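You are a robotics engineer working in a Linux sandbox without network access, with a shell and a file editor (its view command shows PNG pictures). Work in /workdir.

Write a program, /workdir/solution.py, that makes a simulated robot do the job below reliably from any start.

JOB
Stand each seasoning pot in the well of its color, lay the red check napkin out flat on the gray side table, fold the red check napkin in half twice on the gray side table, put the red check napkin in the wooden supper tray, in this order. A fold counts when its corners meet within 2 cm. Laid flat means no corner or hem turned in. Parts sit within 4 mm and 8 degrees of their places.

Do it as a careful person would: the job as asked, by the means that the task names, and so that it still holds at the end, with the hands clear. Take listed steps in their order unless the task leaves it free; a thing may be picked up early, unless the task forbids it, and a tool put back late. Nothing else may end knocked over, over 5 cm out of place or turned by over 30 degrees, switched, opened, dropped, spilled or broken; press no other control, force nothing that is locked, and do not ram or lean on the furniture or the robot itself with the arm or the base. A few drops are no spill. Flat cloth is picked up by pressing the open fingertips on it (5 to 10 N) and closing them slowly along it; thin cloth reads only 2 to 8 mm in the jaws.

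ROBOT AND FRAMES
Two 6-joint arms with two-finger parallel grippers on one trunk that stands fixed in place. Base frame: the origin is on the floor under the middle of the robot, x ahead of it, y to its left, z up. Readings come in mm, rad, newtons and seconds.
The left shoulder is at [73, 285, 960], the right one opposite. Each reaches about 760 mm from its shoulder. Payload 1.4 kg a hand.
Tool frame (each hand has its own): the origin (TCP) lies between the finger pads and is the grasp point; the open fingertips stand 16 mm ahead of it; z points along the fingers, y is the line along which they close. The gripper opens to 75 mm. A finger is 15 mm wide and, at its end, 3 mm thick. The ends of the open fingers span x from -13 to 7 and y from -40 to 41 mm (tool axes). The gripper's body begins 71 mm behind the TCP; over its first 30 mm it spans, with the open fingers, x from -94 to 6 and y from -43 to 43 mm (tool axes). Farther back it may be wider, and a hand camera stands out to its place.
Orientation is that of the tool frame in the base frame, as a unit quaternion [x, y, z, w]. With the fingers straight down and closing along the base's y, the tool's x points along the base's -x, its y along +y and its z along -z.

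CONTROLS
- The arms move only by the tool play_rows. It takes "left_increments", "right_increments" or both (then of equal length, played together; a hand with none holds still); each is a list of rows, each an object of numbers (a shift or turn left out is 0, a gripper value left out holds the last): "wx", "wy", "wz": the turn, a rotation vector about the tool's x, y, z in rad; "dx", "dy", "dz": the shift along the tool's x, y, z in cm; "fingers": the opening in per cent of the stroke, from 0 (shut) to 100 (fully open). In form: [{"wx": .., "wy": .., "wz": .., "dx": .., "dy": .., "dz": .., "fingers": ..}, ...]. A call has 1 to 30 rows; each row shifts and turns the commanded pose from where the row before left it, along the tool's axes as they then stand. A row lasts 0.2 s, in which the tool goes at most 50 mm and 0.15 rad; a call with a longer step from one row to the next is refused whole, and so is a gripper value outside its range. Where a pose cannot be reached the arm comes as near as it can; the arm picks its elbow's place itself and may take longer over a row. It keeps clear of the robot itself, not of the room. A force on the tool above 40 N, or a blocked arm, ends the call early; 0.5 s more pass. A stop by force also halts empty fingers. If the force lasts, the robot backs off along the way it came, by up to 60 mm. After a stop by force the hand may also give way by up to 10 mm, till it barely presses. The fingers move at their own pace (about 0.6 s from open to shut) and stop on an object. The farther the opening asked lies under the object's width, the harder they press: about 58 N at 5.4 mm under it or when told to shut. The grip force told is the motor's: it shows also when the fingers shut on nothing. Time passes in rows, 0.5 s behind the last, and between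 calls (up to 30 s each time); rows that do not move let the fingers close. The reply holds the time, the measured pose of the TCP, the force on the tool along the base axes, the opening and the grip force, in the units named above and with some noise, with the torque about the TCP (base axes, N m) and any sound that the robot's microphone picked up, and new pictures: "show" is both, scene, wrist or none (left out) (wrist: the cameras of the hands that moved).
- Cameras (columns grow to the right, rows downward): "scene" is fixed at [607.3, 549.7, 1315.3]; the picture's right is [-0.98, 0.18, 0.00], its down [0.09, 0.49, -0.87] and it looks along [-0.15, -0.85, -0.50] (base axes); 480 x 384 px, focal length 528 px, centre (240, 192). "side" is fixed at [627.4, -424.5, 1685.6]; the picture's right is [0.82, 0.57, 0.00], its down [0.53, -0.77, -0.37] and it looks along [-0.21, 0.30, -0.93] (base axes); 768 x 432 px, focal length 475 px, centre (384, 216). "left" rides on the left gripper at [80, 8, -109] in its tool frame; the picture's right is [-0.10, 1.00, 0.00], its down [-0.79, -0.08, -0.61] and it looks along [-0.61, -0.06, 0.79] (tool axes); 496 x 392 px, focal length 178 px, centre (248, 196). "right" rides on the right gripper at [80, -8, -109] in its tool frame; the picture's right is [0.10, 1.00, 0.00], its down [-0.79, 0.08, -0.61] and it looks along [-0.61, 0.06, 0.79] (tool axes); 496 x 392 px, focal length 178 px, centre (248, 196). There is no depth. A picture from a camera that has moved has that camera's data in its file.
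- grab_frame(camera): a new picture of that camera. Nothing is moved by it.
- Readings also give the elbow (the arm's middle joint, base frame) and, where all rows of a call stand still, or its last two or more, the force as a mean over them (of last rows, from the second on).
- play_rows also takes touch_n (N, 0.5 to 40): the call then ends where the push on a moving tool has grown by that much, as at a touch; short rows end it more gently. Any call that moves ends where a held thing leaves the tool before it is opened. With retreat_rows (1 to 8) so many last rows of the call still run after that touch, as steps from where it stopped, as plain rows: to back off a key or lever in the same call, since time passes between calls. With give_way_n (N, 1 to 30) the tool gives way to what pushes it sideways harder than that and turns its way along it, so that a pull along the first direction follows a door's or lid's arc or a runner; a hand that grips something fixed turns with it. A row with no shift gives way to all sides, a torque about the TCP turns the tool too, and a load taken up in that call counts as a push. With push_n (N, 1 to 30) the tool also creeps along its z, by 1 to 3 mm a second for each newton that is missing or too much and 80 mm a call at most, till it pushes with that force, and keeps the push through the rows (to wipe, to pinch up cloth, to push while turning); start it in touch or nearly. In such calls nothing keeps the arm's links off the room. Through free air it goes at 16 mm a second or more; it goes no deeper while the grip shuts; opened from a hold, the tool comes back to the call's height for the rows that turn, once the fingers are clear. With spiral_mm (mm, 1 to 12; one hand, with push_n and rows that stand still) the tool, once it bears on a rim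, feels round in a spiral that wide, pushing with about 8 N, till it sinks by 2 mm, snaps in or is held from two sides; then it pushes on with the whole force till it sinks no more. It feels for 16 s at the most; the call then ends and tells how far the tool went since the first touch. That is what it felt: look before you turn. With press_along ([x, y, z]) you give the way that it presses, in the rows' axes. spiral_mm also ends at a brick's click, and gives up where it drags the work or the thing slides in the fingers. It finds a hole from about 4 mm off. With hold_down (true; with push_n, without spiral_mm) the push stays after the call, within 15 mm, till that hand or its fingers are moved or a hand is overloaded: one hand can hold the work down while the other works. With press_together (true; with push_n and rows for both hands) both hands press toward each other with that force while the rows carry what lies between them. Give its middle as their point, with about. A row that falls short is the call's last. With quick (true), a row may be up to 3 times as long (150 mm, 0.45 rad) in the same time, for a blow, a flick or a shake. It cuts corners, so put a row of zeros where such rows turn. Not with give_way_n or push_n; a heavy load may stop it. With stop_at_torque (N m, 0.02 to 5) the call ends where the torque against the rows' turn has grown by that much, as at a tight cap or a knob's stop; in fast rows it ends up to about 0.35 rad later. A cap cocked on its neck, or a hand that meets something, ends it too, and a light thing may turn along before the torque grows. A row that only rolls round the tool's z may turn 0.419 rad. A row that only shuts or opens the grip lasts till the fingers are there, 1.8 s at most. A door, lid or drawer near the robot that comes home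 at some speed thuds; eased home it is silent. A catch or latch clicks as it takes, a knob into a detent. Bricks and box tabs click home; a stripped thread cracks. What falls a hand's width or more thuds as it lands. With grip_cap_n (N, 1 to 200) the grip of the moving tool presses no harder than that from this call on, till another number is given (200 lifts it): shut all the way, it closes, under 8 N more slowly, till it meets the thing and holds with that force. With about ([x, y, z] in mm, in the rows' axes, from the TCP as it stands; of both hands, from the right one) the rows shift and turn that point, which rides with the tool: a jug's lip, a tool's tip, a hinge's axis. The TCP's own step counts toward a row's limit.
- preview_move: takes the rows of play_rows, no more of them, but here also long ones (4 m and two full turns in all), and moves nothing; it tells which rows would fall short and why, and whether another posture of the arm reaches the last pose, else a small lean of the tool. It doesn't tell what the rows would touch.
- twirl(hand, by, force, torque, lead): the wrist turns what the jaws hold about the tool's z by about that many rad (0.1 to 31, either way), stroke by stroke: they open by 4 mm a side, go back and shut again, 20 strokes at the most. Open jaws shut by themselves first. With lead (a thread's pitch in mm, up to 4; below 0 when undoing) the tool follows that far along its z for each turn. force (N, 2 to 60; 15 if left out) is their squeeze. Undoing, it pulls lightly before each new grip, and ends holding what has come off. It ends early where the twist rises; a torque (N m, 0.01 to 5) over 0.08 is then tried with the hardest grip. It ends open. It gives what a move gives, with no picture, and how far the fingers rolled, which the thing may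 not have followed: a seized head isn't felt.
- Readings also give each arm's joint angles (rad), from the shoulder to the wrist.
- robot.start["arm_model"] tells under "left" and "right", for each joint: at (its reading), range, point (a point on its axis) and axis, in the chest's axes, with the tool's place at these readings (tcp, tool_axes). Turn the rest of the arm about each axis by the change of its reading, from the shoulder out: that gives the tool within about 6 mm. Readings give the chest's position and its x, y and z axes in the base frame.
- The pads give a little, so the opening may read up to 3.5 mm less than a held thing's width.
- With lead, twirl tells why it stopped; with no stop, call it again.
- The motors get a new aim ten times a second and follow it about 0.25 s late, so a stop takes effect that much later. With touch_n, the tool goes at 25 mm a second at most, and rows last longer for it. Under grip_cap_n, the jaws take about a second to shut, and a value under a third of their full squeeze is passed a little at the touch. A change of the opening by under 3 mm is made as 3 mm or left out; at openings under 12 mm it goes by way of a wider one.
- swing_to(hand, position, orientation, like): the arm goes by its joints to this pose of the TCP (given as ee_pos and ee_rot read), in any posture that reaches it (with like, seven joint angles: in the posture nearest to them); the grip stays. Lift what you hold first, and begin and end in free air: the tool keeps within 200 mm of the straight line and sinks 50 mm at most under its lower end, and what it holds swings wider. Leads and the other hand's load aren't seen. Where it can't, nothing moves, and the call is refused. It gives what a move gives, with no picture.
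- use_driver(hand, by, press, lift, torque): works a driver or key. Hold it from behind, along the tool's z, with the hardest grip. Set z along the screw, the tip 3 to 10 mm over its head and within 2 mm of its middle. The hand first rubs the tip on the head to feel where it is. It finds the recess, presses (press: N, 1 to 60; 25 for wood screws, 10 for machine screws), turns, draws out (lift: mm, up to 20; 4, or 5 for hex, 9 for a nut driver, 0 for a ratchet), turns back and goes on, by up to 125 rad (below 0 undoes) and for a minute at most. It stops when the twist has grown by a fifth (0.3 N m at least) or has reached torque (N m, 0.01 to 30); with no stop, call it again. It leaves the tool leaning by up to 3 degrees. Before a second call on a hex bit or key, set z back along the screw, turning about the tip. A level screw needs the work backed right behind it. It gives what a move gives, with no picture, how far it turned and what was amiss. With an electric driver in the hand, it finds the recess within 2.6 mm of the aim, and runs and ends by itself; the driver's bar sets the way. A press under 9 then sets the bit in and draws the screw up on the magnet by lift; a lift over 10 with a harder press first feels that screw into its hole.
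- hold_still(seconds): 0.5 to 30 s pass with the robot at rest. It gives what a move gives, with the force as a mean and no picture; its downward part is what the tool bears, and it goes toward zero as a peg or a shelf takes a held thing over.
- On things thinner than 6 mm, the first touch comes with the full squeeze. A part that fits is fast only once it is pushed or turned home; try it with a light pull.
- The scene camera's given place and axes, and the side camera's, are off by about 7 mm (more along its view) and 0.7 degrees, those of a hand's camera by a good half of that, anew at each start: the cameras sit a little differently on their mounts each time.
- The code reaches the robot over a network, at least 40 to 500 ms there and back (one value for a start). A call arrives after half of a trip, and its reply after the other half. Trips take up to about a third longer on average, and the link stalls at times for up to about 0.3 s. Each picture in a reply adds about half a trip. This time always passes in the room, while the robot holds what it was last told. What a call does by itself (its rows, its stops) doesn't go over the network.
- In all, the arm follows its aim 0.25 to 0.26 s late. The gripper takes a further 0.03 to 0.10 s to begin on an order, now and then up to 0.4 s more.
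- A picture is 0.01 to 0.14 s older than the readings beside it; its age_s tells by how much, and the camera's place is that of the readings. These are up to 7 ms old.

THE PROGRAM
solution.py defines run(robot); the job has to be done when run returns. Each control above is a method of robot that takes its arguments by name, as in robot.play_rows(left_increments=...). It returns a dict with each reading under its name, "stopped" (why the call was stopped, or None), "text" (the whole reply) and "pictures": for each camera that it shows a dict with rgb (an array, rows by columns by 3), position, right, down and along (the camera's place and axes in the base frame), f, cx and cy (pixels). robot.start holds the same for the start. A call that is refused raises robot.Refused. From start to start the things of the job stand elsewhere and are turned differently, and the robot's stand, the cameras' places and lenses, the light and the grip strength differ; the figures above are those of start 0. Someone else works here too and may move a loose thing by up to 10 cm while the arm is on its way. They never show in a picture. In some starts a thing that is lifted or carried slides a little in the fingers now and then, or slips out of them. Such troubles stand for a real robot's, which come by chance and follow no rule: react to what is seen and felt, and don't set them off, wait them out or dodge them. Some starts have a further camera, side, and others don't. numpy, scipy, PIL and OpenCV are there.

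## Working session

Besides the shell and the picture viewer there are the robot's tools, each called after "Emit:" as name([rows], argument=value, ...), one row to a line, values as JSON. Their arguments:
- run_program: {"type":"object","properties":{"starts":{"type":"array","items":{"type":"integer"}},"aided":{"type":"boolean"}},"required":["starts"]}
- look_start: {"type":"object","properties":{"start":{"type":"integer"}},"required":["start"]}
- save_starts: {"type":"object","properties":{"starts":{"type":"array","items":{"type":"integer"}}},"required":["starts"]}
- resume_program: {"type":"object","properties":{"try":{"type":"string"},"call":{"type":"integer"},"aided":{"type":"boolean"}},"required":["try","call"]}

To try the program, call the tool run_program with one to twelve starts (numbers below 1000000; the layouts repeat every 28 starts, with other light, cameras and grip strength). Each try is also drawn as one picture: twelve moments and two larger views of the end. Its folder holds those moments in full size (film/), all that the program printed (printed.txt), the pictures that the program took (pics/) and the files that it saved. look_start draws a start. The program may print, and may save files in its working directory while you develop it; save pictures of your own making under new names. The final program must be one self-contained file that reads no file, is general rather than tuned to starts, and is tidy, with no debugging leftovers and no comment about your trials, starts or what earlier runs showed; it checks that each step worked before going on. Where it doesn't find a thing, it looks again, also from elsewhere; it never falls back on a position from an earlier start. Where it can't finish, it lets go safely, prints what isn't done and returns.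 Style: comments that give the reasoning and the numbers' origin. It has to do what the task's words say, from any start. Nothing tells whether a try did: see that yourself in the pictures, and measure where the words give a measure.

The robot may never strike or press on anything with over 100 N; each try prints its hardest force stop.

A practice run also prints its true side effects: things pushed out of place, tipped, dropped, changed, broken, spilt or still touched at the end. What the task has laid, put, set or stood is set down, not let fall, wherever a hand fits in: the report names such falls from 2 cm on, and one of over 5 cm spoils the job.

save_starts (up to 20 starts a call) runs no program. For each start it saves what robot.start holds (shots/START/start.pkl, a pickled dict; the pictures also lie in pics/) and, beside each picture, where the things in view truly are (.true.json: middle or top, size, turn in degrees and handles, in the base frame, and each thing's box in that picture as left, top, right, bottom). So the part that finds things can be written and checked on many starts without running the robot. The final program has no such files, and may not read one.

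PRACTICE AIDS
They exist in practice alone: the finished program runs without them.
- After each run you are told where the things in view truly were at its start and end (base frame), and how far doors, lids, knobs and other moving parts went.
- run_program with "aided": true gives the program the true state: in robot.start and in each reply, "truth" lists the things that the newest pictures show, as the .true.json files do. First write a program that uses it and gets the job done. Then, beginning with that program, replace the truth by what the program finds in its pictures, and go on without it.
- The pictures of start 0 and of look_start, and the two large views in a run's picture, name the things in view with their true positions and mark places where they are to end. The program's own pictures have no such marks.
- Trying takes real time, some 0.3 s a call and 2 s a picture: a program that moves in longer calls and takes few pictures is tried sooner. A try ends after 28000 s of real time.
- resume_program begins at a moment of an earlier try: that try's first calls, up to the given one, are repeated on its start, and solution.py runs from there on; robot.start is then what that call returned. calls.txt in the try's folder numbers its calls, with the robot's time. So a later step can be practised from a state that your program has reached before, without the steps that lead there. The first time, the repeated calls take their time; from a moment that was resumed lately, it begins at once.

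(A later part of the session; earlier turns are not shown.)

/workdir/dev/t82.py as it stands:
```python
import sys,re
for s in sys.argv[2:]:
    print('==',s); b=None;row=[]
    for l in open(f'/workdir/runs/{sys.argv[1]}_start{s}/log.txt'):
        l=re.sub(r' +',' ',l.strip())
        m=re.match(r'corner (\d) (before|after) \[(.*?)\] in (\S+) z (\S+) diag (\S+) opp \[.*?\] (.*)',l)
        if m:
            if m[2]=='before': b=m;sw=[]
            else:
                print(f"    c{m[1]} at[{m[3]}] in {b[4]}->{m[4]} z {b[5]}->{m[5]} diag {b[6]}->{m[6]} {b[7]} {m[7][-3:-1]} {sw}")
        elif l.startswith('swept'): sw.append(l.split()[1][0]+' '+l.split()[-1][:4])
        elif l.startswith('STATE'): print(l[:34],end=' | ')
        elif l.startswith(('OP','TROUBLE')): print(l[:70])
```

View /workdir/v.png

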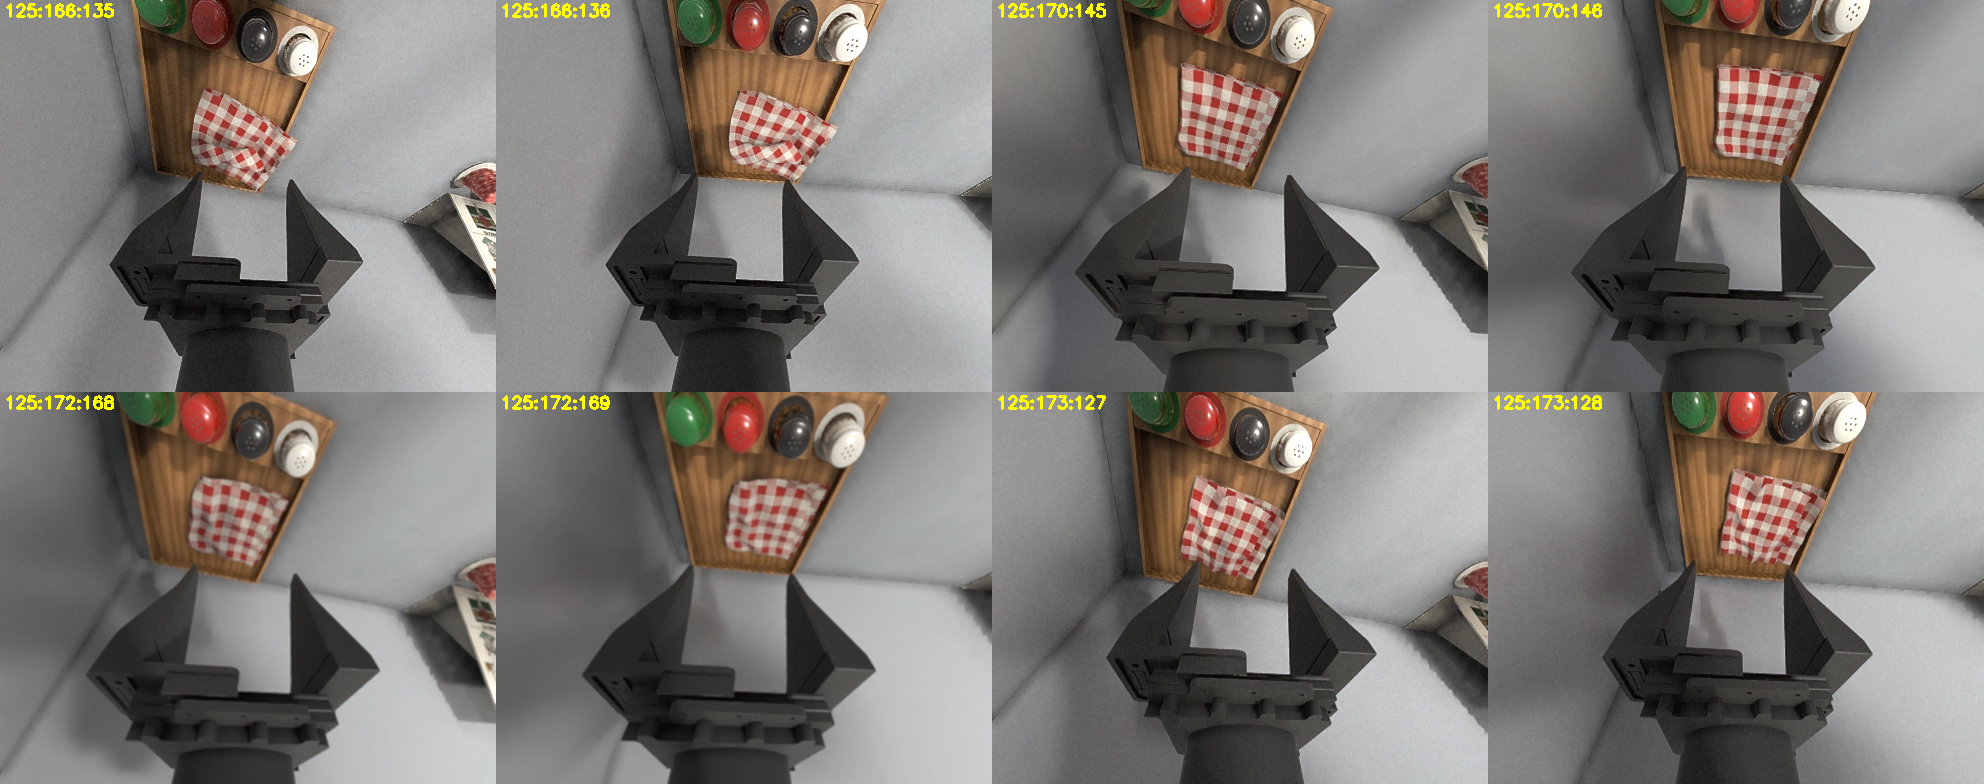

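```bash
cd /workdir; python3 dev/t82.py 125 168 169 170 165 | cut -c1-130; cd dev; python3 t85.py 125 0.85 168:11 168:13 168:15 168:17 168:18 169:2 169:4 169:6 170:5 170:7 170:9 170:11 165:6 165:8 165:10
```

```text
== 168
STATE open 0.19 [7, 6, 6] folds No | OP heap -25 70 313 [[-31.0, 423.0], [16.0, 290.0]]
STATE open 0.24 [19, 16, 4] folds  | OP heap -151 69 313 [[-191.0, 368.0], [-204.0, 230.0]]
STATE open 0.29 [22, 19, 10] folds | OP hem -36 271 313 [[-171.0, 247.0], [-105.0, 350.0]]
STATE open 0.34 [15, 10, 4] folds  | OP heap 156 93 313 [[-94.0, 454.0], [35.0, 321.0]]
STATE open 0.45 [105, 9, 7] folds  | OP wide 25 303 313 [[-64.0, 287.0], [-151.0, 429.0]]
TROUBLE the napkin has slipped
STATE open 0.19 [15, 4] folds None | OP heap -142 64 313 [[-114.0, 405.0], [-5.0, 340.0]]
STATE open 0.29 [22, 22, 7] folds  | OP hem -37 259 313 [[-127.0, 222.0], [-74.0, 351.0]]
STATE open 0.79 [290, 6, 4] folds  | OP slide [[-253.0, 433.0], [-236.0, 231.0]] None
STATE open 0.82 [306] folds None a | OP scoopHem [[-275.0, 414.0], [-277.0, 214.0]] (72, (-36, 0), [(-90, 3
STATE open 0.8 [245, 4, 4] folds N | OP wide -1 344 313 [[35.0, 248.0], [31.0, 427.0]]
STATE open 0.88 [334] folds 0 area | OP slide [[-213.0, 428.0], [-248.0, 212.0]] None
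STATE open 0.93 [341] folds 0 area | OP scoopOpenSheet [[-273.0, 423.0], [-275.0, 177.0]] (70, (-36, 0), [(
STATE open 0.96 [355] folds 0 area | OP slide [[-236.0, 423.0], [-244.0, 171.0]] None
STATE open 0.97 [357] folds 0 area | OP scoopOpenSheet [[-278.0, 439.0], [-276.0, 188.0]] (63, (-36, 0), [(
STATE open 0.97 [353] folds 0 area | OP slide [[-248.0, 447.0], [-249.0, 194.0]] None
STATE open 0.98 [354] folds 0 area | OP scoopOpenSheet [[-276.0, 438.0], [-275.0, 218.0]] (63, (-36, 0), [(
== 169
STATE open 0.24 [7, 6, 6] folds No | OP hem 28 228 313 [[1.0, 256.0], [-44.0, 364.0]]
STATE open 0.52 [153, 22] folds No | OP wide -84 393 313 [[-138.0, 236.0], [47.0, 251.0]]
STATE open 0.96 [348] folds 0 area | OP slide [[-243.0, 422.0], [-241.0, 170.0]] None
STATE open 0.96 [350] folds 0 area | OP scoopOpenSheet [[-276.0, 440.0], [-274.0, 190.0]] (49, (-28, 0), [(
STATE open 0.98 [362] folds 0 area | OP slide [[-248.0, 441.0], [-248.0, 186.0]] None
STATE open 0.98 [360] folds 0 area | OP scoopOpenSheet [[-274.0, 439.0], [-273.0, 188.0]] (47, (-28, 0), [(
STATE open 0.98 [367] folds 0 area | OP slide [[-245.0, 438.0], [-247.0, 182.0]] None
STATE flat 287.008710669206 [364]  | OP scoopFolding [[-277.0, 442.0], [-276.0, 190.0]] (44, (-28, 0), [(-9
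STATE strip 9.486832980505138 [171 | OP turn 90
STATE strip 8.602325267042627 [171 | OP slide [[-248.0, 397.0], [-253.0, 293.0]] None
STATE strip 8.12403840463596 [171] | OP scoopFolding [[-280.0, 394.0], [-277.0, 291.0]] (53, (-28, 0), [(-9
OP undo
STATE strip 60.108235708594876 [14 | OP slide [[-232.0, 393.0], [-222.0, 292.0]] None
STATE strip 54.4426303552648 [140] | OP slide [[-289.0, 385.0], [-282.0, 284.0]] None
STATE strip 60.207972893961475 [14 | OP slide [[-241.0, 381.0], [-232.0, 281.0]] None
STATE strip 55.910642993977454 [14 | OP scoopFolding [[-286.0, 387.0], [-282.0, 286.0]] (60, (-25, 0), [(-9
OP undo
STATE open 0.5 [137] folds None ar | OP wide -90 400 313 [[-179.0, 264.0], [7.0, 268.0]]
OP miss
STATE open 0.47 [109, 4] folds Non | OP wide 92 328 313 [[21.0, 382.0], [-149.0, 371.0]]
STATE open 0.76 [213, 36] folds No | OP wide -101 596 313 [[-193.0, 222.0], [-12.0, 190.0]]
== 170
STATE open 0.21 [11, 6, 4] folds N | OP heap 159 62 313 [[51.0, 405.0], [9.0, 287.0]]
STATE open 0.42 [97, 10, 4] folds  | OP wide -45 374 313 [[-173.0, 200.0], [-36.0, 309.0]]
STATE open 0.76 [268, 4] folds Non | OP slide [[-232.0, 414.0], [-178.0, 215.0]] None
STATE open 0.82 [305] folds None a | OP scoopHem [[-278.0, 413.0], [-279.0, 209.0]] (57, (-25, 0), [(-90, 3
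STATE open 0.83 [304] folds None a | OP wide 86 530 313 [[3.0, 428.0], [-185.0, 438.0]]
STATE open 0.97 [357] folds 0 area | OP slide [[-229.0, 433.0], [-240.0, 180.0]] None
STATE open 0.97 [359] folds 0 area | OP scoopOpenSheet [[-278.0, 438.0], [-278.0, 189.0]] (62, (-28, 0), [(
STATE open 0.97 [359] folds 0 area | OP slide [[-243.0, 445.0], [-246.0, 194.0]] None
STATE open 0.98 [359] folds 0 area | OP scoopOpenSheet [[-276.0, 436.0], [-276.0, 189.0]] (59, (-28, 0), [(
STATE open 0.97 [360] folds 0 area | OP slide [[-245.0, 439.0], [-249.0, 190.0]] None
STATE open 0.97 [360] folds 0 area | OP scoopOpenSheet [[-277.0, 436.0], [-278.0, 191.0]] (61, (-28, 0), [(
STATE flat 272.78013124126176 [359 | OP slide [[-243.0, 446.0], [-244.0, 195.0]] None
STATE flat 270.12219457127173 [360 | OP scoopFolding [[-275.0, 437.0], [-277.0, 191.0]] (51, (-28, 0), [(-9
STATE strip 9.0 [170] folds 1 area | OP turn 88
STATE strip 9.055385138137417 [167 | OP slide [[-255.0, 399.0], [-258.0, 298.0]] None
STATE strip 10.04987562112089 [168 | OP scoopFolding [[-275.0, 390.0], [-273.0, 289.0]] (58, (-28, 0), [(-9
STATE square 12.24744871391589 [81 | OP spin 133.55909463742012 (-50, 3) 0.568915695808517
STATE square 11.445523142259598 [8 | OP tray -61.45430220821158 247.6284016758182 -66.09835051471028 (7, [(
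STATE open 0.36 [102, 8] folds Non | OP hem 22 304 313 [[-20.0, 245.0], [-67.0, 372.0]]
== 165
STATE open 0.23 [8, 4, 4] folds No | OP heap -173 78 313 [[-55.0, 400.0], [-29.0, 247.0]]
STATE open 0.31 [36, 25, 4] folds  | OP hem 50 239 313 [[-64.0, 371.0], [-172.0, 420.0]]
STATE open 0.52 [161, 4] folds Non | OP hem 90 239 313 [[-13.0, 377.0], [-149.0, 386.0]]
STATE open 0.46 [139, 4] folds Non | OP hem 86 283 313 [[47.0, 385.0], [-87.0, 407.0]]
STATE open 0.59 [210] folds None a | OP hem 103 436 313 [[-22.0, 403.0], [-176.0, 367.0]]
STATE open 0.71 [236] folds None a | OP wide 84 502 313 [[-4.0, 401.0], [-181.0, 423.0]]
STATE open 0.89 [332] folds 0 area | OP slide [[-217.0, 401.0], [-187.0, 155.0]] None
STATE open 0.95 [357] folds 0 area | OP scoopOpenSheet [[-274.0, 437.0], [-279.0, 191.0]] (159, (-36, 0), [
STATE open 0.97 [355] folds 0 area | OP slide [[-223.0, 458.0], [-243.0, 211.0]] None
STATE open 0.97 [359] folds 0 area | OP scoopOpenSheet [[-274.0, 433.0], [-275.0, 194.0]] (150, (-36, 0), [
STATE open 0.32 [41, 6, 4] folds N | OP heap 23 68 313 [[-179.0, 260.0], [-66.0, 184.0]]
STATE open 0.28 [32, 15, 13] folds | OP heap -110 71 313 [[-140.0, 377.0], [-126.0, 236.0]]
STATE open 0.35 [79, 8, 4] folds N | OP hem 17 284 313 [[-54.0, 329.0], [-85.0, 423.0]]Traceback (most recent call last):
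  File "/workdir/dev/t85.py", line 7, in <module>
    l=[l for l in open(d+'/log.txt') if l.startswith(f'NAP op{op} ')][0];n=int(l.split()[3])
      ~~~~~~~~~~~~~~~~~~~~~~~~~~~~~~~~~~~~~~~~~~~~~~~~~~~~~~~~~~~~~~~^^^
IndexError: list index out of range
```

View /workdir/v.png

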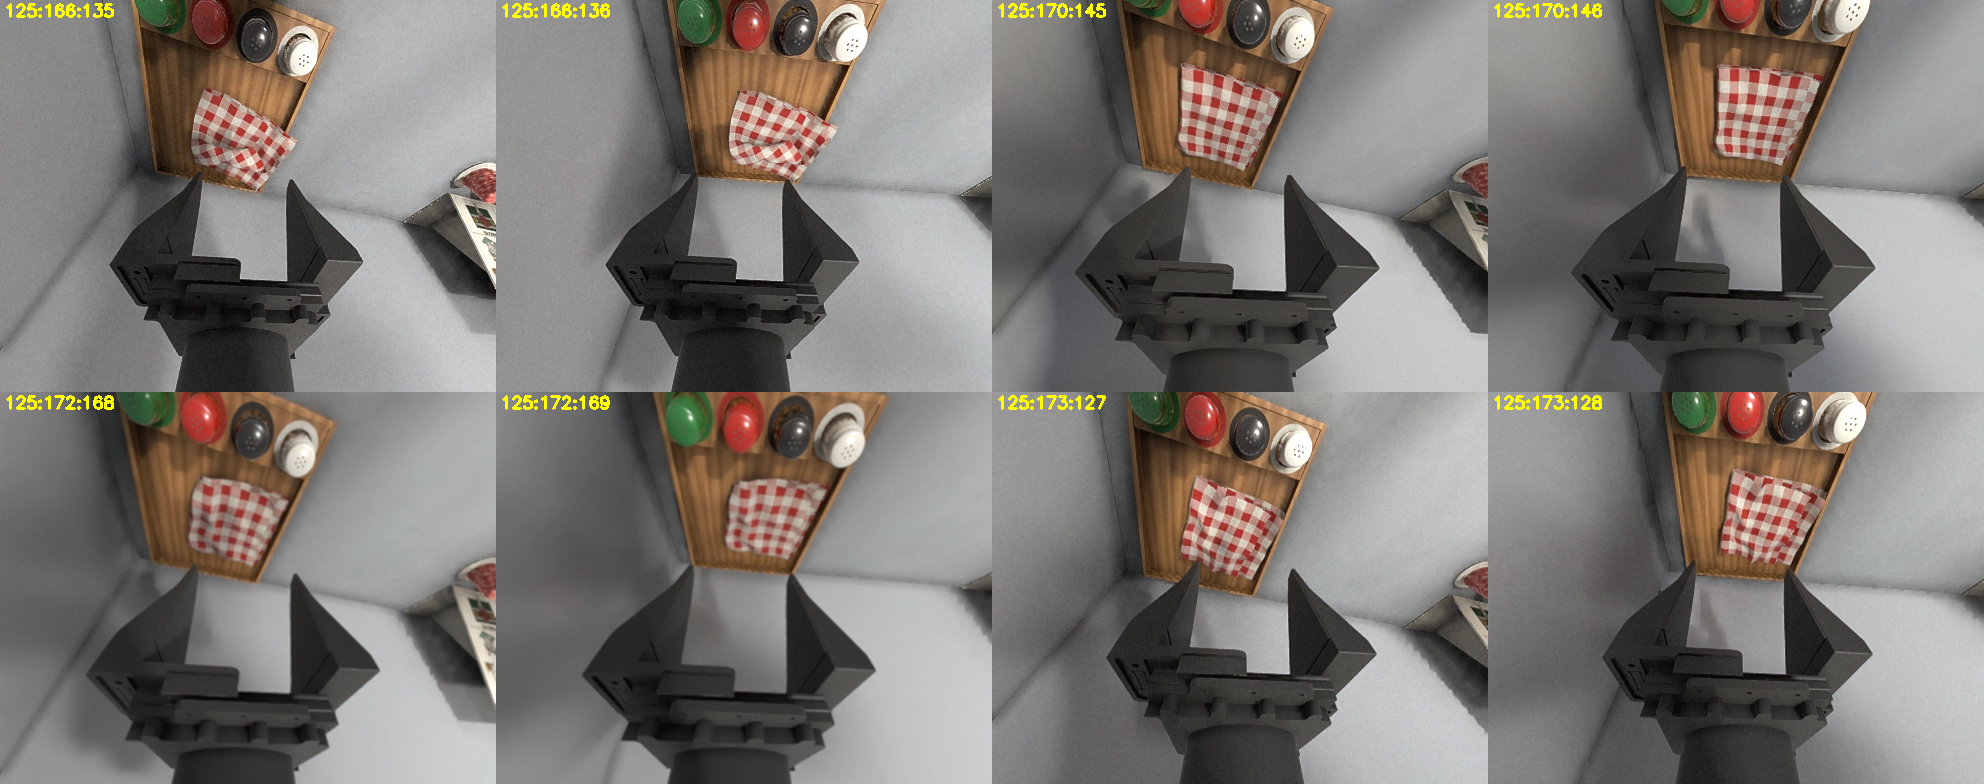

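```bash
cd /workdir/dev; python3 t85.py 125 0.85 168:11 168:13 168:15 168:17 169:2 169:4 169:6 170:5 170:7 170:9 170:11 165:6 165:8 165:9 167:5 2>&1 | tail -3; grep -h "^NAP" ../runs/125_start168/log.txt | tail -8 | cut -c1-170
```

```text
    l=[l for l in open(d+'/log.txt') if l.startswith(f'NAP op{op} ')][0];n=int(l.split()[3])
      ~~~~~~~~~~~~~~~~~~~~~~~~~~~~~~~~~~~~~~~~~~~~~~~~~~~~~~~~~~~~~~~^^^
IndexError: list index out of range
NAP op9 view 75 [[-273, 193, 737], [-13, 218, 742], [-53, 422, 745], [-272, 424, 745]] 0.82 768.0 sides [231, 261, 208, 219] t 839.8 real 1559 call 0
NAP op10 view 83 [[52, 194, 743], [-207, 212, 752], [-226, 405, 764], [45, 425, 748]] 0.8 764.0 sides [231, 260, 194, 272] t 909.1 real 1650 call 0
NAP op11 view 89 [[33, 169, 741], [-211, 192, 755], [-201, 445, 741], [72, 377, 750]] 0.88 756.0 sides [212, 245, 254, 281] t 1013.0 real 1822 call 0
NAP op12 view 93 [[16, 205, 741], [-236, 190, 755], [-263, 440, 736], [16, 428, 751]] 0.93 757.0 sides [223, 253, 252, 280] t 1071.7 real 1871 call 0
NAP op13 view 101 [[-242, 146, 741], [13, 196, 741], [57, 433, 749], [-228, 436, 746]] 0.96 752.0 sides [290, 260, 241, 285] t 1141.0 real 1963 call 0
NAP op14 view 105 [[-273, 163, 737], [-19, 216, 741], [17, 462, 748], [-271, 452, 743]] 0.97 751.0 sides [289, 260, 249, 288] t 1200.6 real 2023 call 0
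NAP op15 view 113 [[46, 167, 749], [-206, 214, 750], [-242, 465, 741], [43, 446, 750]] 0.97 759.0 sides [279, 256, 254, 286] t 1271.3 real 2124 call 0
NAP op16 view 117 [[24, 158, 741], [-231, 208, 751], [-267, 455, 733], [18, 446, 750]] 0.98 751.0 sides [288, 260, 250, 286] t 1330.1 real 2181 call 0
```

View /workdir/v.png

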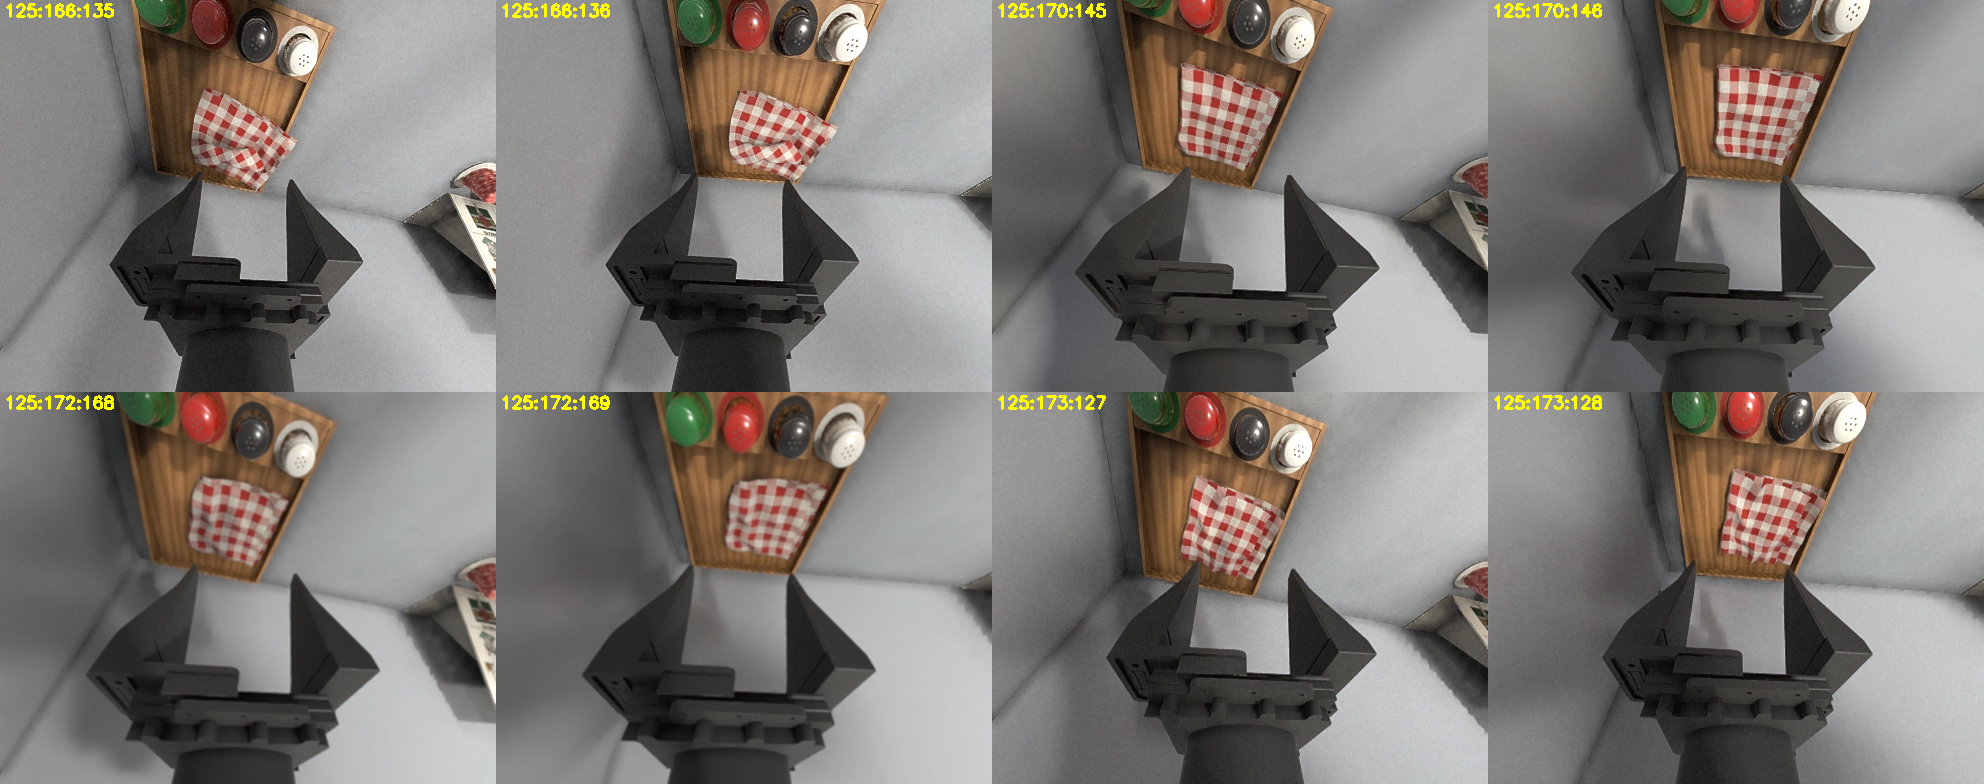

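```bash
cd /workdir/dev; python3 t85.py 125 0.85 168:11 168:13 168:15 168:16 169:2 169:4 169:6 170:5 170:7 170:9 170:11 165:6 165:8 165:9 167:5 2>&1 | tail -3; for s in 169 170 165; do grep -h "^NAP" ../runs/125_start$s/log.txt | sed -n 3,13p | cut -c1-150; done
```

```text
NAP op2 view 57 [[-242, 148, 741], [18, 170, 741], [38, 382, 741], [-241, 440, 741]] 0.96 758.0 sides [292, 261, 213, 285] t 406.3 real 669 call 0
NAP op3 view 61 [[-275, 166, 735], [-8, 192, 741], [7, 404, 741], [-274, 458, 737]] 0.96 757.0 sides [292, 268, 213, 286] t 467.6 real 740 call 0
NAP op4 view 69 [[46, 163, 741], [-227, 182, 761], [-242, 457, 741], [53, 451, 741]] 0.98 761.0 sides [288, 274, 276, 295] t 538.0 real 849 call 0
NAP op5 view 73 [[24, 163, 741], [-252, 183, 761], [-267, 455, 736], [25, 459, 741]] 0.98 761.0 sides [296, 277, 274, 292] t 597.5 real 914 call 0
NAP op6 view 81 [[-245, 158, 741], [43, 166, 741], [51, 448, 742], [-243, 457, 741]] 0.98 749.0 sides [299, 288, 282, 294] t 666.5 real 1015 call 0
NAP op7 view 85 [[-274, 166, 735], [17, 173, 741], [19, 460, 742], [-274, 462, 737]] 0.99 749.0 sides [296, 291, 287, 293] t 726.8 real 1075 call 0
NAP op8 view 97 [[-77, 168, 746], [-73, 175, 741], [-80, 463, 742], [-78, 459, 742]] 0.52 750.0 sides [291, 9, 288, 4] t 797.0 real 1190 call 0
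NAP op9 view 101 [[42, 413, 744], [35, 417, 741], [-247, 414, 742], [-244, 415, 742]] 0.52 752.0 sides [286, 9, 282, 3] t 859.2 real 1278 call 0
NAP op10 view 105 [[18, 424, 743], [11, 428, 742], [-275, 412, 731], [-276, 413, 739]] 0.51 751.0 sides [294, 8, 287, 8] t 919.2 real 1350 call 0
NAP op11 view 113 [[58, 422, 744], [51, 426, 741], [-233, 408, 745], [-173, 411, 747]] 0.51 769.0 sides [231, 9, 285, 60] t 1024.5 real 1485 call 0
NAP op12 view 117 [[9, 404, 743], [2, 408, 742], [-272, 400, 715], [-228, 402, 747]] 0.49 766.0 sides [237, 8, 275, 54] t 1085.0 real 1563 call 0
NAP op2 view 47 [[22, 431, 741], [91, 318, 742], [-182, 237, 743], [-231, 433, 741]] 0.76 767.0 sides [253, 132, 285, 202] t 337.0 real 579 call 0
NAP op3 view 51 [[17, 438, 741], [15, 229, 742], [-274, 233, 742], [-272, 432, 738]] 0.82 759.0 sides [289, 209, 289, 199] t 402.5 real 657 call 0
NAP op4 view 59 [[-237, 454, 741], [-245, 248, 742], [52, 233, 741], [56, 434, 741]] 0.83 755.0 sides [294, 206, 297, 201] t 469.2 real 766 call 0
NAP op5 view 65 [[69, 432, 742], [-221, 452, 741], [-235, 156, 741], [21, 174, 741]] 0.97 752.0 sides [262, 291, 296, 257] t 571.8 real 944 call 0
NAP op6 view 69 [[18, 457, 742], [-269, 458, 732], [-272, 165, 736], [-5, 197, 741]] 0.97 748.0 sides [261, 287, 293, 269] t 631.7 real 1010 call 0
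NAP op7 view 77 [[-240, 463, 741], [51, 451, 754], [48, 168, 741], [-219, 197, 756]] 0.97 756.0 sides [267, 292, 283, 269] t 698.7 real 1114 call 0
NAP op8 view 81 [[-273, 454, 736], [17, 452, 754], [22, 166, 741], [-248, 192, 755]] 0.98 755.0 sides [264, 291, 286, 272] t 756.9 real 1178 call 0
NAP op9 view 89 [[55, 453, 741], [-240, 456, 741], [-243, 166, 741], [35, 189, 741]] 0.97 755.0 sides [265, 295, 290, 279] t 825.7 real 1276 call 0
NAP op10 view 93 [[22, 457, 741], [-269, 455, 732], [-270, 167, 731], [11, 187, 741]] 0.97 756.0 sides [270, 291, 288, 282] t 884.0 real 1335 call 0
NAP op11 view 101 [[-240, 463, 741], [51, 453, 753], [48, 168, 748], [-227, 191, 757]] 0.97 757.0 sides [273, 291, 285, 276] t 950.5 real 1433 call 0
NAP op12 view 105 [[-272, 455, 735], [18, 449, 753], [18, 162, 747], [-261, 186, 757]] 0.97 757.0 sides [270, 291, 287, 280] t 1008.7 real 1490 call 0
NAP op2 view 47 [[-197, 389, 741], [-225, 242, 741], [62, 245, 741], [34, 393, 741]] 0.52 780.0 sides [231, 150, 287, 151] t 377.4 real 644 call 0
NAP op3 view 53 [[-39, 355, 742], [-127, 417, 741], [-102, 213, 744], [24, 245, 740]] 0.46 768.0 sides [127, 108, 206, 130] t 469.5 real 834 call 0
NAP op4 view 59 [[-59, 256, 741], [11, 398, 741], [-227, 358, 741], [-201, 239, 756]] 0.59 777.0 sides [144, 158, 241, 123] t 567.3 real 1025 call 0
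NAP op5 view 65 [[-237, 235, 741], [17, 257, 743], [48, 410, 742], [-235, 433, 741]] 0.71 766.0 sides [198, 255, 156, 284] t 670.6 real 1205 call 0
NAP op6 view 71 [[-220, 420, 741], [-188, 133, 741], [32, 175, 741], [16, 388, 747]] 0.89 763.0 sides [238, 289, 224, 214] t 785.4 real 1398 call 0
NAP op7 view 75 [[-273, 456, 734], [-268, 167, 720], [8, 157, 741], [-25, 410, 742]] 0.95 753.0 sides [252, 289, 277, 255] t 851.7 real 1468 call 0
NAP op8 view 83 [[61, 460, 742], [36, 178, 768], [-243, 186, 743], [-195, 457, 765]] 0.97 768.0 sides [257, 284, 280, 276] t 928.8 real 1577 call 0
NAP op9 view 87 [[17, 459, 742], [4, 175, 768], [-276, 168, 738], [-249, 433, 767]] 0.97 768.0 sides [268, 285, 282, 268] t 993.2 real 1633 call 0
NAP op10 view 95 [[-118, 309, 741], [-232, 213, 763], [37, 189, 781], [-185, 179, 764]] 0.32 781.0 sides [148, 151, 271, 223] t 1068.7 real 1747 call 
NAP op11 view 99 [[-68, 403, 746], [-159, 328, 740], [-93, 175, 755], [-174, 360, 745]] 0.28 773.0 sides [114, 118, 167, 202] t 1164.4 real 1922 call 
NAP op12 view 103 [[-131, 455, 743], [-98, 280, 744], [-154, 162, 741], [-155, 329, 741]] 0.35 774.0 sides [128, 178, 131, 167] t 1256.8 real 2122 cal
```

View /workdir/v.png

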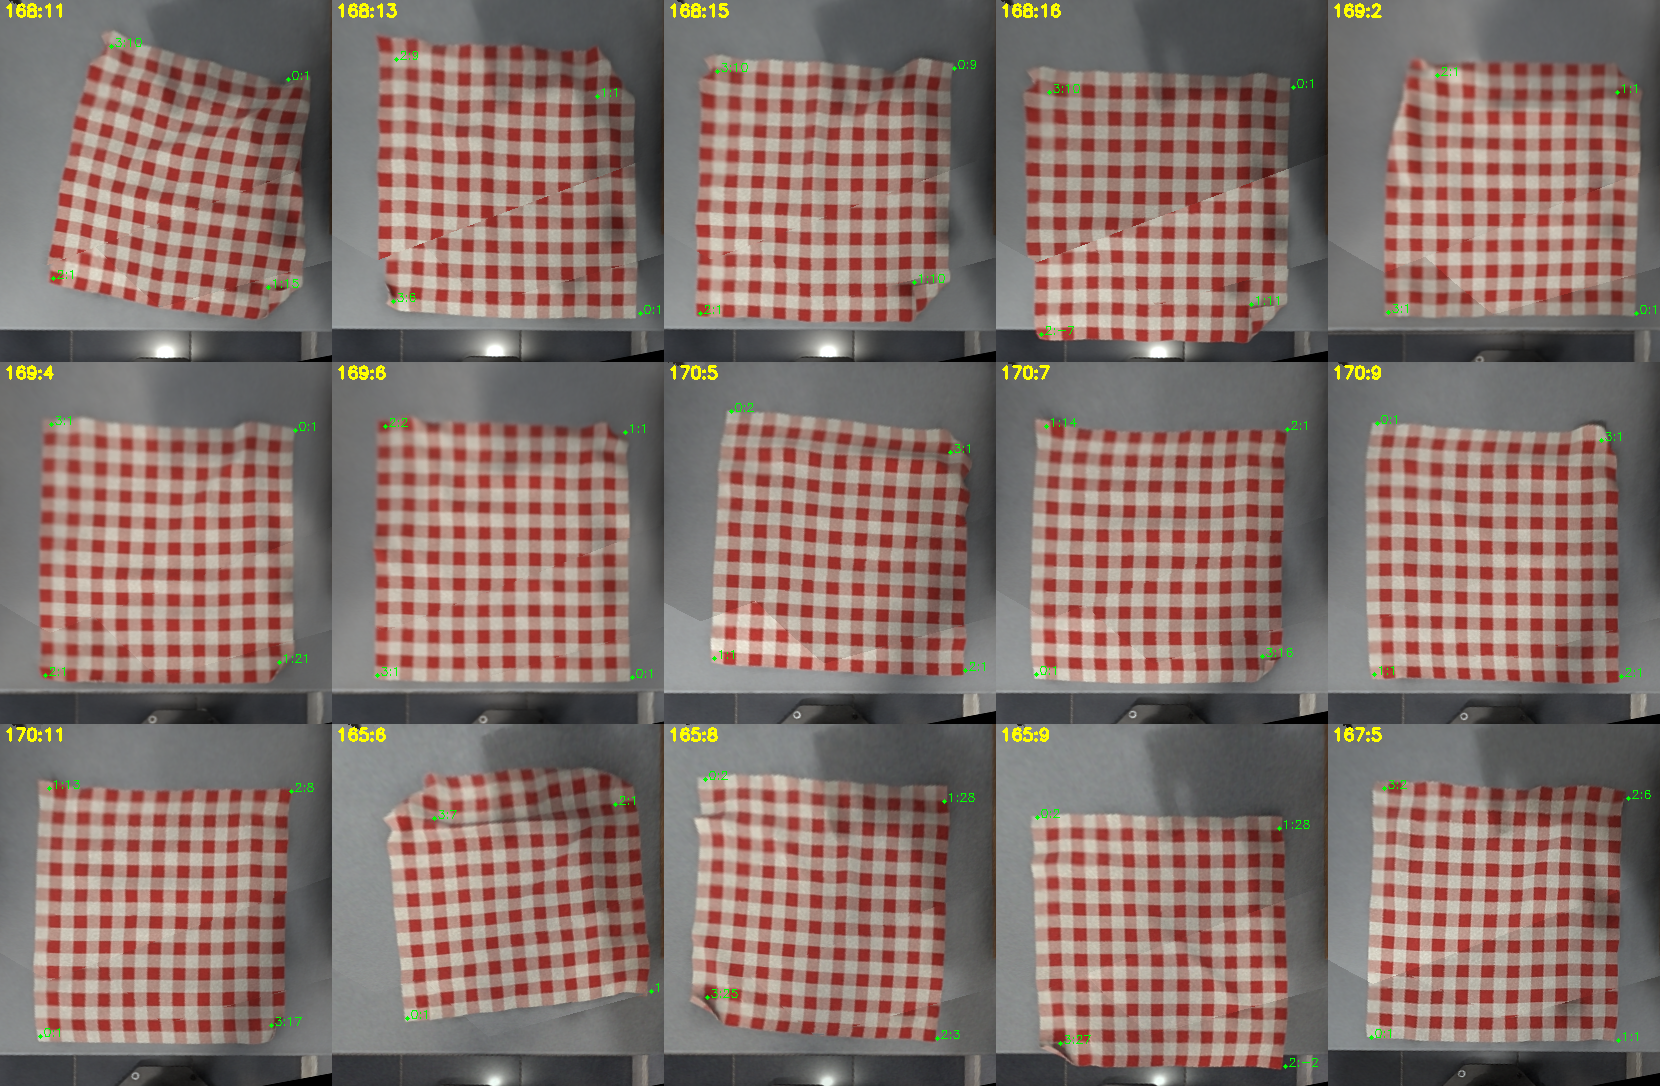

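```bash
cd /workdir; python3 dev/t88.py 119 123 124 | grep F2 | cut -c1-140; grep -h -A6 "OP tray" runs/12[34]_start*/log.txt | grep -v align | cut -c1-220 | head -70
```

```text
125 op30 scoopSh    F2 bottom..top [[0, 0, 12], [8, -5, 11], [-2, -6, 19], [-15, -6, 23]] max 25 xy 23 mean 14
125 op31 spin    F2 bottom..top [[0, 0, 11], [0, 8, 11], [6, 0, 18], [11, -11, 22]] max 24 xy 21 mean 13
125 tray tray    F2 bottom..top [[0, 0, 19], [2, 1, 19], [7, -12, 23], [-3, -32, 21]] max 33 xy 33 mean 21
127 op9 scoopSh    F2 bottom..top [[0, 0, 3], [8, -8, 3], [11, -21, 4], [0, -24, 12]] max 25 xy 24 mean 14
127 op10 spin    F2 bottom..top [[0, 0, 3], [4, 10, 3], [15, 18, 4], [18, 1, 6]] max 23 xy 23 mean 12
127 tray tray    F2 bottom..top [[0, 0, 8], [7, -1, 8], [21, -2, 10], [17, -17, 13]] max 24 xy 24 mean 13
128 op9 scoopSh    F2 bottom..top [[0, 0, 1], [0, -1, 2], [-3, -2, 3], [-9, -3, 7]] max 11 xy 9 mean 7
128 op10 spin    F2 bottom..top [[0, 0, 1], [-1, 0, 2], [-1, -2, 3], [-3, -8, 7]] max 10 xy 8 mean 6
128 tray tray    F2 bottom..top [[0, 0, 8], [6, -9, 13], [172, -117, 7], [170, -122, 8]] max 209 xy 209 mean 106
131 op24 scoopSh    F2 bottom..top [[0, 0, 3], [2, -5, 2], [-2, -8, 13], [-7, -22, 7]] max 23 xy 23 mean 14
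131 op25 spin    F2 bottom..top [[0, 0, 2], [5, 1, 2], [5, -1, 9], [15, -19, 6]] max 24 xy 24 mean 16
131 tray tray    F2 bottom..top [[0, 0, 2], [6, -1, 1], [153, -74, 8], [109, -109, 9]] max 170 xy 169 mean 90
153 op20 scoopFo    F2 bottom..top [[0, 0, 1], [0, 26, 1], [-10, 18, 4], [-12, 1, 11]] max 29 xy 27 mean 16
153 op21 spin    F2 bottom..top [[0, 0, 1], [-26, 9, 1], [-22, -4, 4], [-8, -11, 19]] max 32 xy 27 mean 16
153 op22 tray    F2 bottom..top [[0, 0, 8], [-29, 2, 7], [-15, -7, 10], [0, -19, 24]] max 39 xy 35 mean 20
153 bay tray    F2 bottom..top [[0, 0, 8], [-29, 2, 7], [-15, -7, 10], [0, -19, 24]] max 39 xy 35 mean 20
154 op14 scoopFo    F2 bottom..top [[0, 0, 5], [9, -7, 4], [12, -10, 9], [11, -11, 14]] max 17 xy 15 mean 11
154 op15 spin    F2 bottom..top [[0, 0, 5], [7, 8, 4], [9, 11, 9], [9, 8, 14]] max 15 xy 14 mean 9
154 op16 tray    F2 bottom..top [[0, 0, 12], [5, 5, 12], [8, 3, 16], [-2, -14, 15]] max 20 xy 20 mean 13
154 bay tray    F2 bottom..top [[0, 0, 12], [5, 5, 12], [8, 3, 16], [-2, -14, 15]] max 20 xy 20 mean 13
156 op9 scoopFo    F2 bottom..top [[0, 0, 1], [-8, -17, 10], [-2, 2, 16], [-2, -6, 22]] max 21 xy 19 mean 12
156 op10 spin    F2 bottom..top [[0, 0, 1], [11, -14, 10], [-4, 1, 16], [1, -4, 22]] max 22 xy 21 mean 13
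156 op11 spin    F2 bottom..top [[0, 0, 1], [16, -6, 10], [-4, -3, 17], [3, -5, 22]] max 21 xy 20 mean 12
156 op12 tray    F2 bottom..top [[0, 0, 7], [16, -16, 9], [0, -2, 10], [-1, -19, 19]] max 22 xy 22 mean 14
156 bay tray    F2 bottom..top [[0, 0, 7], [16, -16, 9], [0, -2, 10], [-1, -19, 19]] max 22 xy 22 mean 14
157 op13 scoopFo    F2 bottom..top [[0, 0, 1], [2, 2, 1], [-7, -6, 13], [-81, -130, 17]] max 156 xy 155 mean 113
158 op23 scoopFo    F2 bottom..top [[0, 0, 1], [16, -16, 1], [18, -19, 2], [14, -23, 4]] max 27 xy 26 mean 18
158 op24 spin    F2 bottom..top [[0, 0, 1], [21, 2, 1], [25, 2, 2], [17, -5, 5]] max 25 xy 25 mean 15
158 op25 spin    F2 bottom..top [[0, 0, 1], [17, 12, 1], [20, 13, 2], [16, 5, 5]] max 23 xy 23 mean 15
158 op26 tray    F2 bottom..top [[0, 0, 34], [10, -1, 37], [14, -4, 38], [14, -7, 25]] max 18 xy 15 mean 10
158 bay tray    F2 bottom..top [[0, 0, 34], [10, -1, 37], [14, -4, 38], [14, -7, 25]] max 18 xy 15 mean 10
159 op22 scoopFo    F2 bottom..top [[0, 0, 1], [-3, 10, 1], [10, -15, 4], [-8, -4, 6]] max 28 xy 28 mean 16
159 op23 spin    F2 bottom..top [[0, 0, 1], [-8, -8, 1], [7, 14, 4], [8, -7, 9]] max 26 xy 26 mean 15
159 op24 tray    F2 bottom..top [[0, 0, 7], [-8, 0, 7], [13, 2, 10], [-5, -23, 11]] max 30 xy 30 mean 18
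159 bay tray    F2 bottom..top [[0, 0, 7], [-8, 0, 7], [13, 2, 10], [-5, -23, 11]] max 30 xy 30 mean 18
161 op12 scoopFo    F2 bottom..top [[0, 0, 1], [-1, -1, 4], [21, -22, 1], [9, -22, 6]] max 30 xy 30 mean 17
161 op13 spin    F2 bottom..top [[0, 0, 1], [1, 0, 4], [10, 29, 1], [15, 17, 6]] max 30 xy 30 mean 17
161 op14 spin    F2 bottom..top [[0, 0, 1], [2, -1, 4], [30, 11, 1], [25, 0, 6]] max 31 xy 31 mean 18
161 op15 spin    F2 bottom..top [[0, 0, 1], [2, -1, 4], [33, 3, 1], [25, -6, 6]] max 33 xy 33 mean 18
161 op16 tray    F2 bottom..top [[0, 0, 13], [4, -3, 26], [137, -91, 7], [127, -103, 11]] max 164 xy 164 mean 83
161 bay tray    F2 bottom..top [[0, 0, 13], [4, -3, 26], [137, -91, 7], [127, -103, 11]] max 164 xy 164 mean 83
OP tray -124.63963691071973 236.24024875389074 -104.28644087630371 (14, [(-14, 12), (-14, 17), (29, 32), (20, 32), (0, 28), (0, 28), (0, 32), (0, 32), (-5, 19), (-5, 19)])
   pressed right [-125.1  235.3] (-14, 12) [-0.1  0.7 -1. ] tilts [ 0.4  0.4  0.4 -0.1] [0.23, 0.0, 0.01]
   w 6.3
   pinched w 75.0 6.3 tips [-321.7  701.2  243.6] [-121.   237.8    2.9] [[-146, 369, 1], [-173, 374, 1], [-168, 362, 4], [-151, 354, 18]]
   in w 75.0 2.4 tips [-321.7  701.1  243.6] [ 25.4 -66.8  17.8] [[-22, 62, 8], [-51, 64, 7], [-38, 54, 11], [-23, 41, 26]]
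NAP op22 view 159 [[-26, 62, 748], [-55, 64, 747], [-41, 55, 750], [-26, 43, 764]] 0.27 770.0 sides [25, 29, 17, 24] t 1869.5 real 2826 call 0
NAP bay view 161 [[-26, 62, 748], [-55, 64, 747], [-41, 55, 750], [-26, 43, 764]] 0.27 770.0 sides [25, 29, 17, 24] t 1878.3 real 2836 call 0
--
OP tray -92.60689910519461 236.7973350006461 -85.65541454894093 (12, [(4, 12), (4, 17), (45, 37), (20, 32), (0, 28), (0, 28), (0, 32), (0, 32), (-5, 19), (-5, 19)])
   pressed right [-93.3 237.4] (4, 12) [ 0.1 -0.6 -2.8] tilts [-0.1] [0.2, 0.09, 0.0]
   w 8.6
   pinched w 75.1 8.6 tips [-325.4  752.8  244.7] [-91.9 237.6   0.9] [[-171, 346, 11], [-180, 345, 6], [-174, 353, 5], [-172, 356, 10]]
   in w 75.1 8.1 tips [-325.4  752.7  244.7] [ 24.9 -65.3  14.1] [[-40, 64, 15], [-39, 77, 12], [-34, 82, 12], [-31, 80, 16]]
NAP op16 view 123 [[-43, 63, 755], [-41, 77, 752], [-36, 82, 752], [-33, 80, 756]] 0.26 770.0 sides [20, 14, 7, 5] t 1321.8 real 1824 call 0
NAP bay view 125 [[-43, 63, 755], [-41, 77, 752], [-36, 82, 752], [-33, 80, 756]] 0.26 770.0 sides [20, 14, 7, 5] t 1331.2 real 1832 call 0
--
OP tray -72.58964505468774 257.06727233282476 -76.0293518394237 (19, [(14, 20), (14, 23), (36, 35), (11, 35), (0, 43), (0, 37), (0, 37), (-7, 28), (-7, 27), (-7, 27)])
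   pressed right [-74.4 257. ] (14, 20) [ 0.1  0.3 -0.7] tilts [0.3 0.2] [0.22, 0.03, 0.0]
   w 2.2
   pinched w 74.9 2.2 tips [-372.3  701.7  244.3] [-71.8 258.1   3.2] [[-174, 357, 16], [-153, 354, 10], [-172, 359, 1], [-168, 349, 18]]
   in w 74.9 2.2 tips [-372.3  701.6  244.4] [ 23.2 -66.1  12.4] [[-37, 78, 10], [-20, 63, 9], [-36, 79, 7], [-37, 59, 19]]
NAP op12 view 105 [[-39, 78, 750], [-23, 64, 749], [-39, 80, 747], [-40, 61, 759]] 0.26 767.0 sides [19, 21, 23, 22] t 1124.7 real 1666 call 0
NAP bay view 107 [[-39, 78, 750], [-23, 64, 749], [-39, 80, 747], [-40, 61, 759]] 0.26 767.0 sides [19, 21, 23, 22] t 1134.0 real 1672 call 0
--
OP tray -116.7782455781047 260.43148018257665 -98.8049798343674 (17, [(-9, 12), (-9, 17), (28, 32), (20, 32), (0, 32), (0, 32), (0, 32), (-7, 28), (-7, 27), (-7, 27)])
   pressed right [-117.4  260.9] (-9, 12) [-0.  -0.1 -1.7] tilts [-0.2] [0.18, 0.04, -0.02]
   w 2.3
   pinched w 74.9 2.3 tips [-323.7  800.   245.3] [-115.6  261.     2. ] [[-185, 378, 1], [-169, 389, 1], [-166, 391, 3], [-167, 370, 5]]
   in w 74.9 2.1 tips [-323.7  800.   245.3] [ 26.7 -63.   12.9] [[-13, 71, 33], [-3, 70, 36], [1, 69, 37], [2, 61, 24]]
NAP op26 view 173 [[-16, 69, 774], [-6, 68, 777], [-2, 65, 778], [-2, 62, 765]] 0.24 782.0 sides [18, 10, 5, 13] t 1998.5 real 2895 call 0
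NAP bay view 175 [[-16, 69, 774], [-6, 68, 777], [-2, 65, 778], [-2, 62, 765]] 0.24 782.0 sides [18, 10, 5, 13] t 2007.7 real 2903 call 0
--
OP tray -46.33224337066587 258.2530539251945 -59.05762584486859 (14, [(31, 12), (31, 17), (40, 21), (15, 21), (0, 32), (0, 32), (0, 32), (-5, 21), (-5, 19), (-7, 27)])
   pressed right [-46.8 258.5] (31, 12) [-0.9 -1.1 -2.1] tilts [-0.] [0.14, 0.12, 0.01]
   w 7.0
   pinched w 74.9 7.0 tips [-318.9  750.9  245.6] [-47.1 258.9   1.5] [[-177, 316, 1], [-169, 323, 1], [-160, 310, 8], [-163, 338, 4]]
   in w 74.9 2.3 tips [-318.9  750.9  245.6] [ 25.7 -65.6  13.5] [[-39, 79, 7], [-31, 80, 7], [-36, 57, 11], [-17, 82, 10]]
NAP op24 view 165 [[-42, 80, 747], [-34, 80, 747], [-39, 57, 751], [-21, 82, 750]] 0.26 772.0 sides [21, 8, 24, 31] t 2017.3 real 2584 call 0
NAP bay view 167 [[-42, 80, 747], [-34, 80, 747], [-39, 57, 751], [-21, 82, 750]] 0.26 772.0 sides [21, 8, 24, 31] t 2026.4 real 2591 call 0
--
OP tray -31.916258340043687 278.2062555515855 -41.91392592346658 (10, [(48, 20), (48, 23), (45, 37), (20, 32), (0, 28), (0, 28), (0, 28), (0, 32), (-5, 19), (-5, 19)])
   pressed right [-33.3 278.8] (48, 20) [ 0.1 -0.1 -1.7] tilts [0.2] [0.09, 0.31, 0.03]
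   w 1.9
   pinched w 74.7 1.9 tips [-322.6  756.3  243.2] [-30.3 280.8   2.1] [[-72, 408, 1], [-103, 403, 4], [-106, 404, 1], [-76, 397, 7]]
   in w 74.7 1.9 tips [-322.6  756.3  243.2] [ 25.4 -66.8  16.7] [[103, 60, 7], [-30, 148, 27], [-34, 152, 13], [93, 48, 10]]
NAP op16 view 121 [[100, 61, 747], [-33, 149, 766], [-37, 152, 753], [90, 49, 751]] 0.33 770.0 sides [16, 161, 14, 164] t 1159.1 real 1729 call 0
NAP bay view 123 [[100, 61, 747], [-33, 149, 766], [-37, 152, 753], [90, 49, 751]] 0.33 770.0 sides [16, 161, 14, 164] t 1167.3 real 1737 call 0
```

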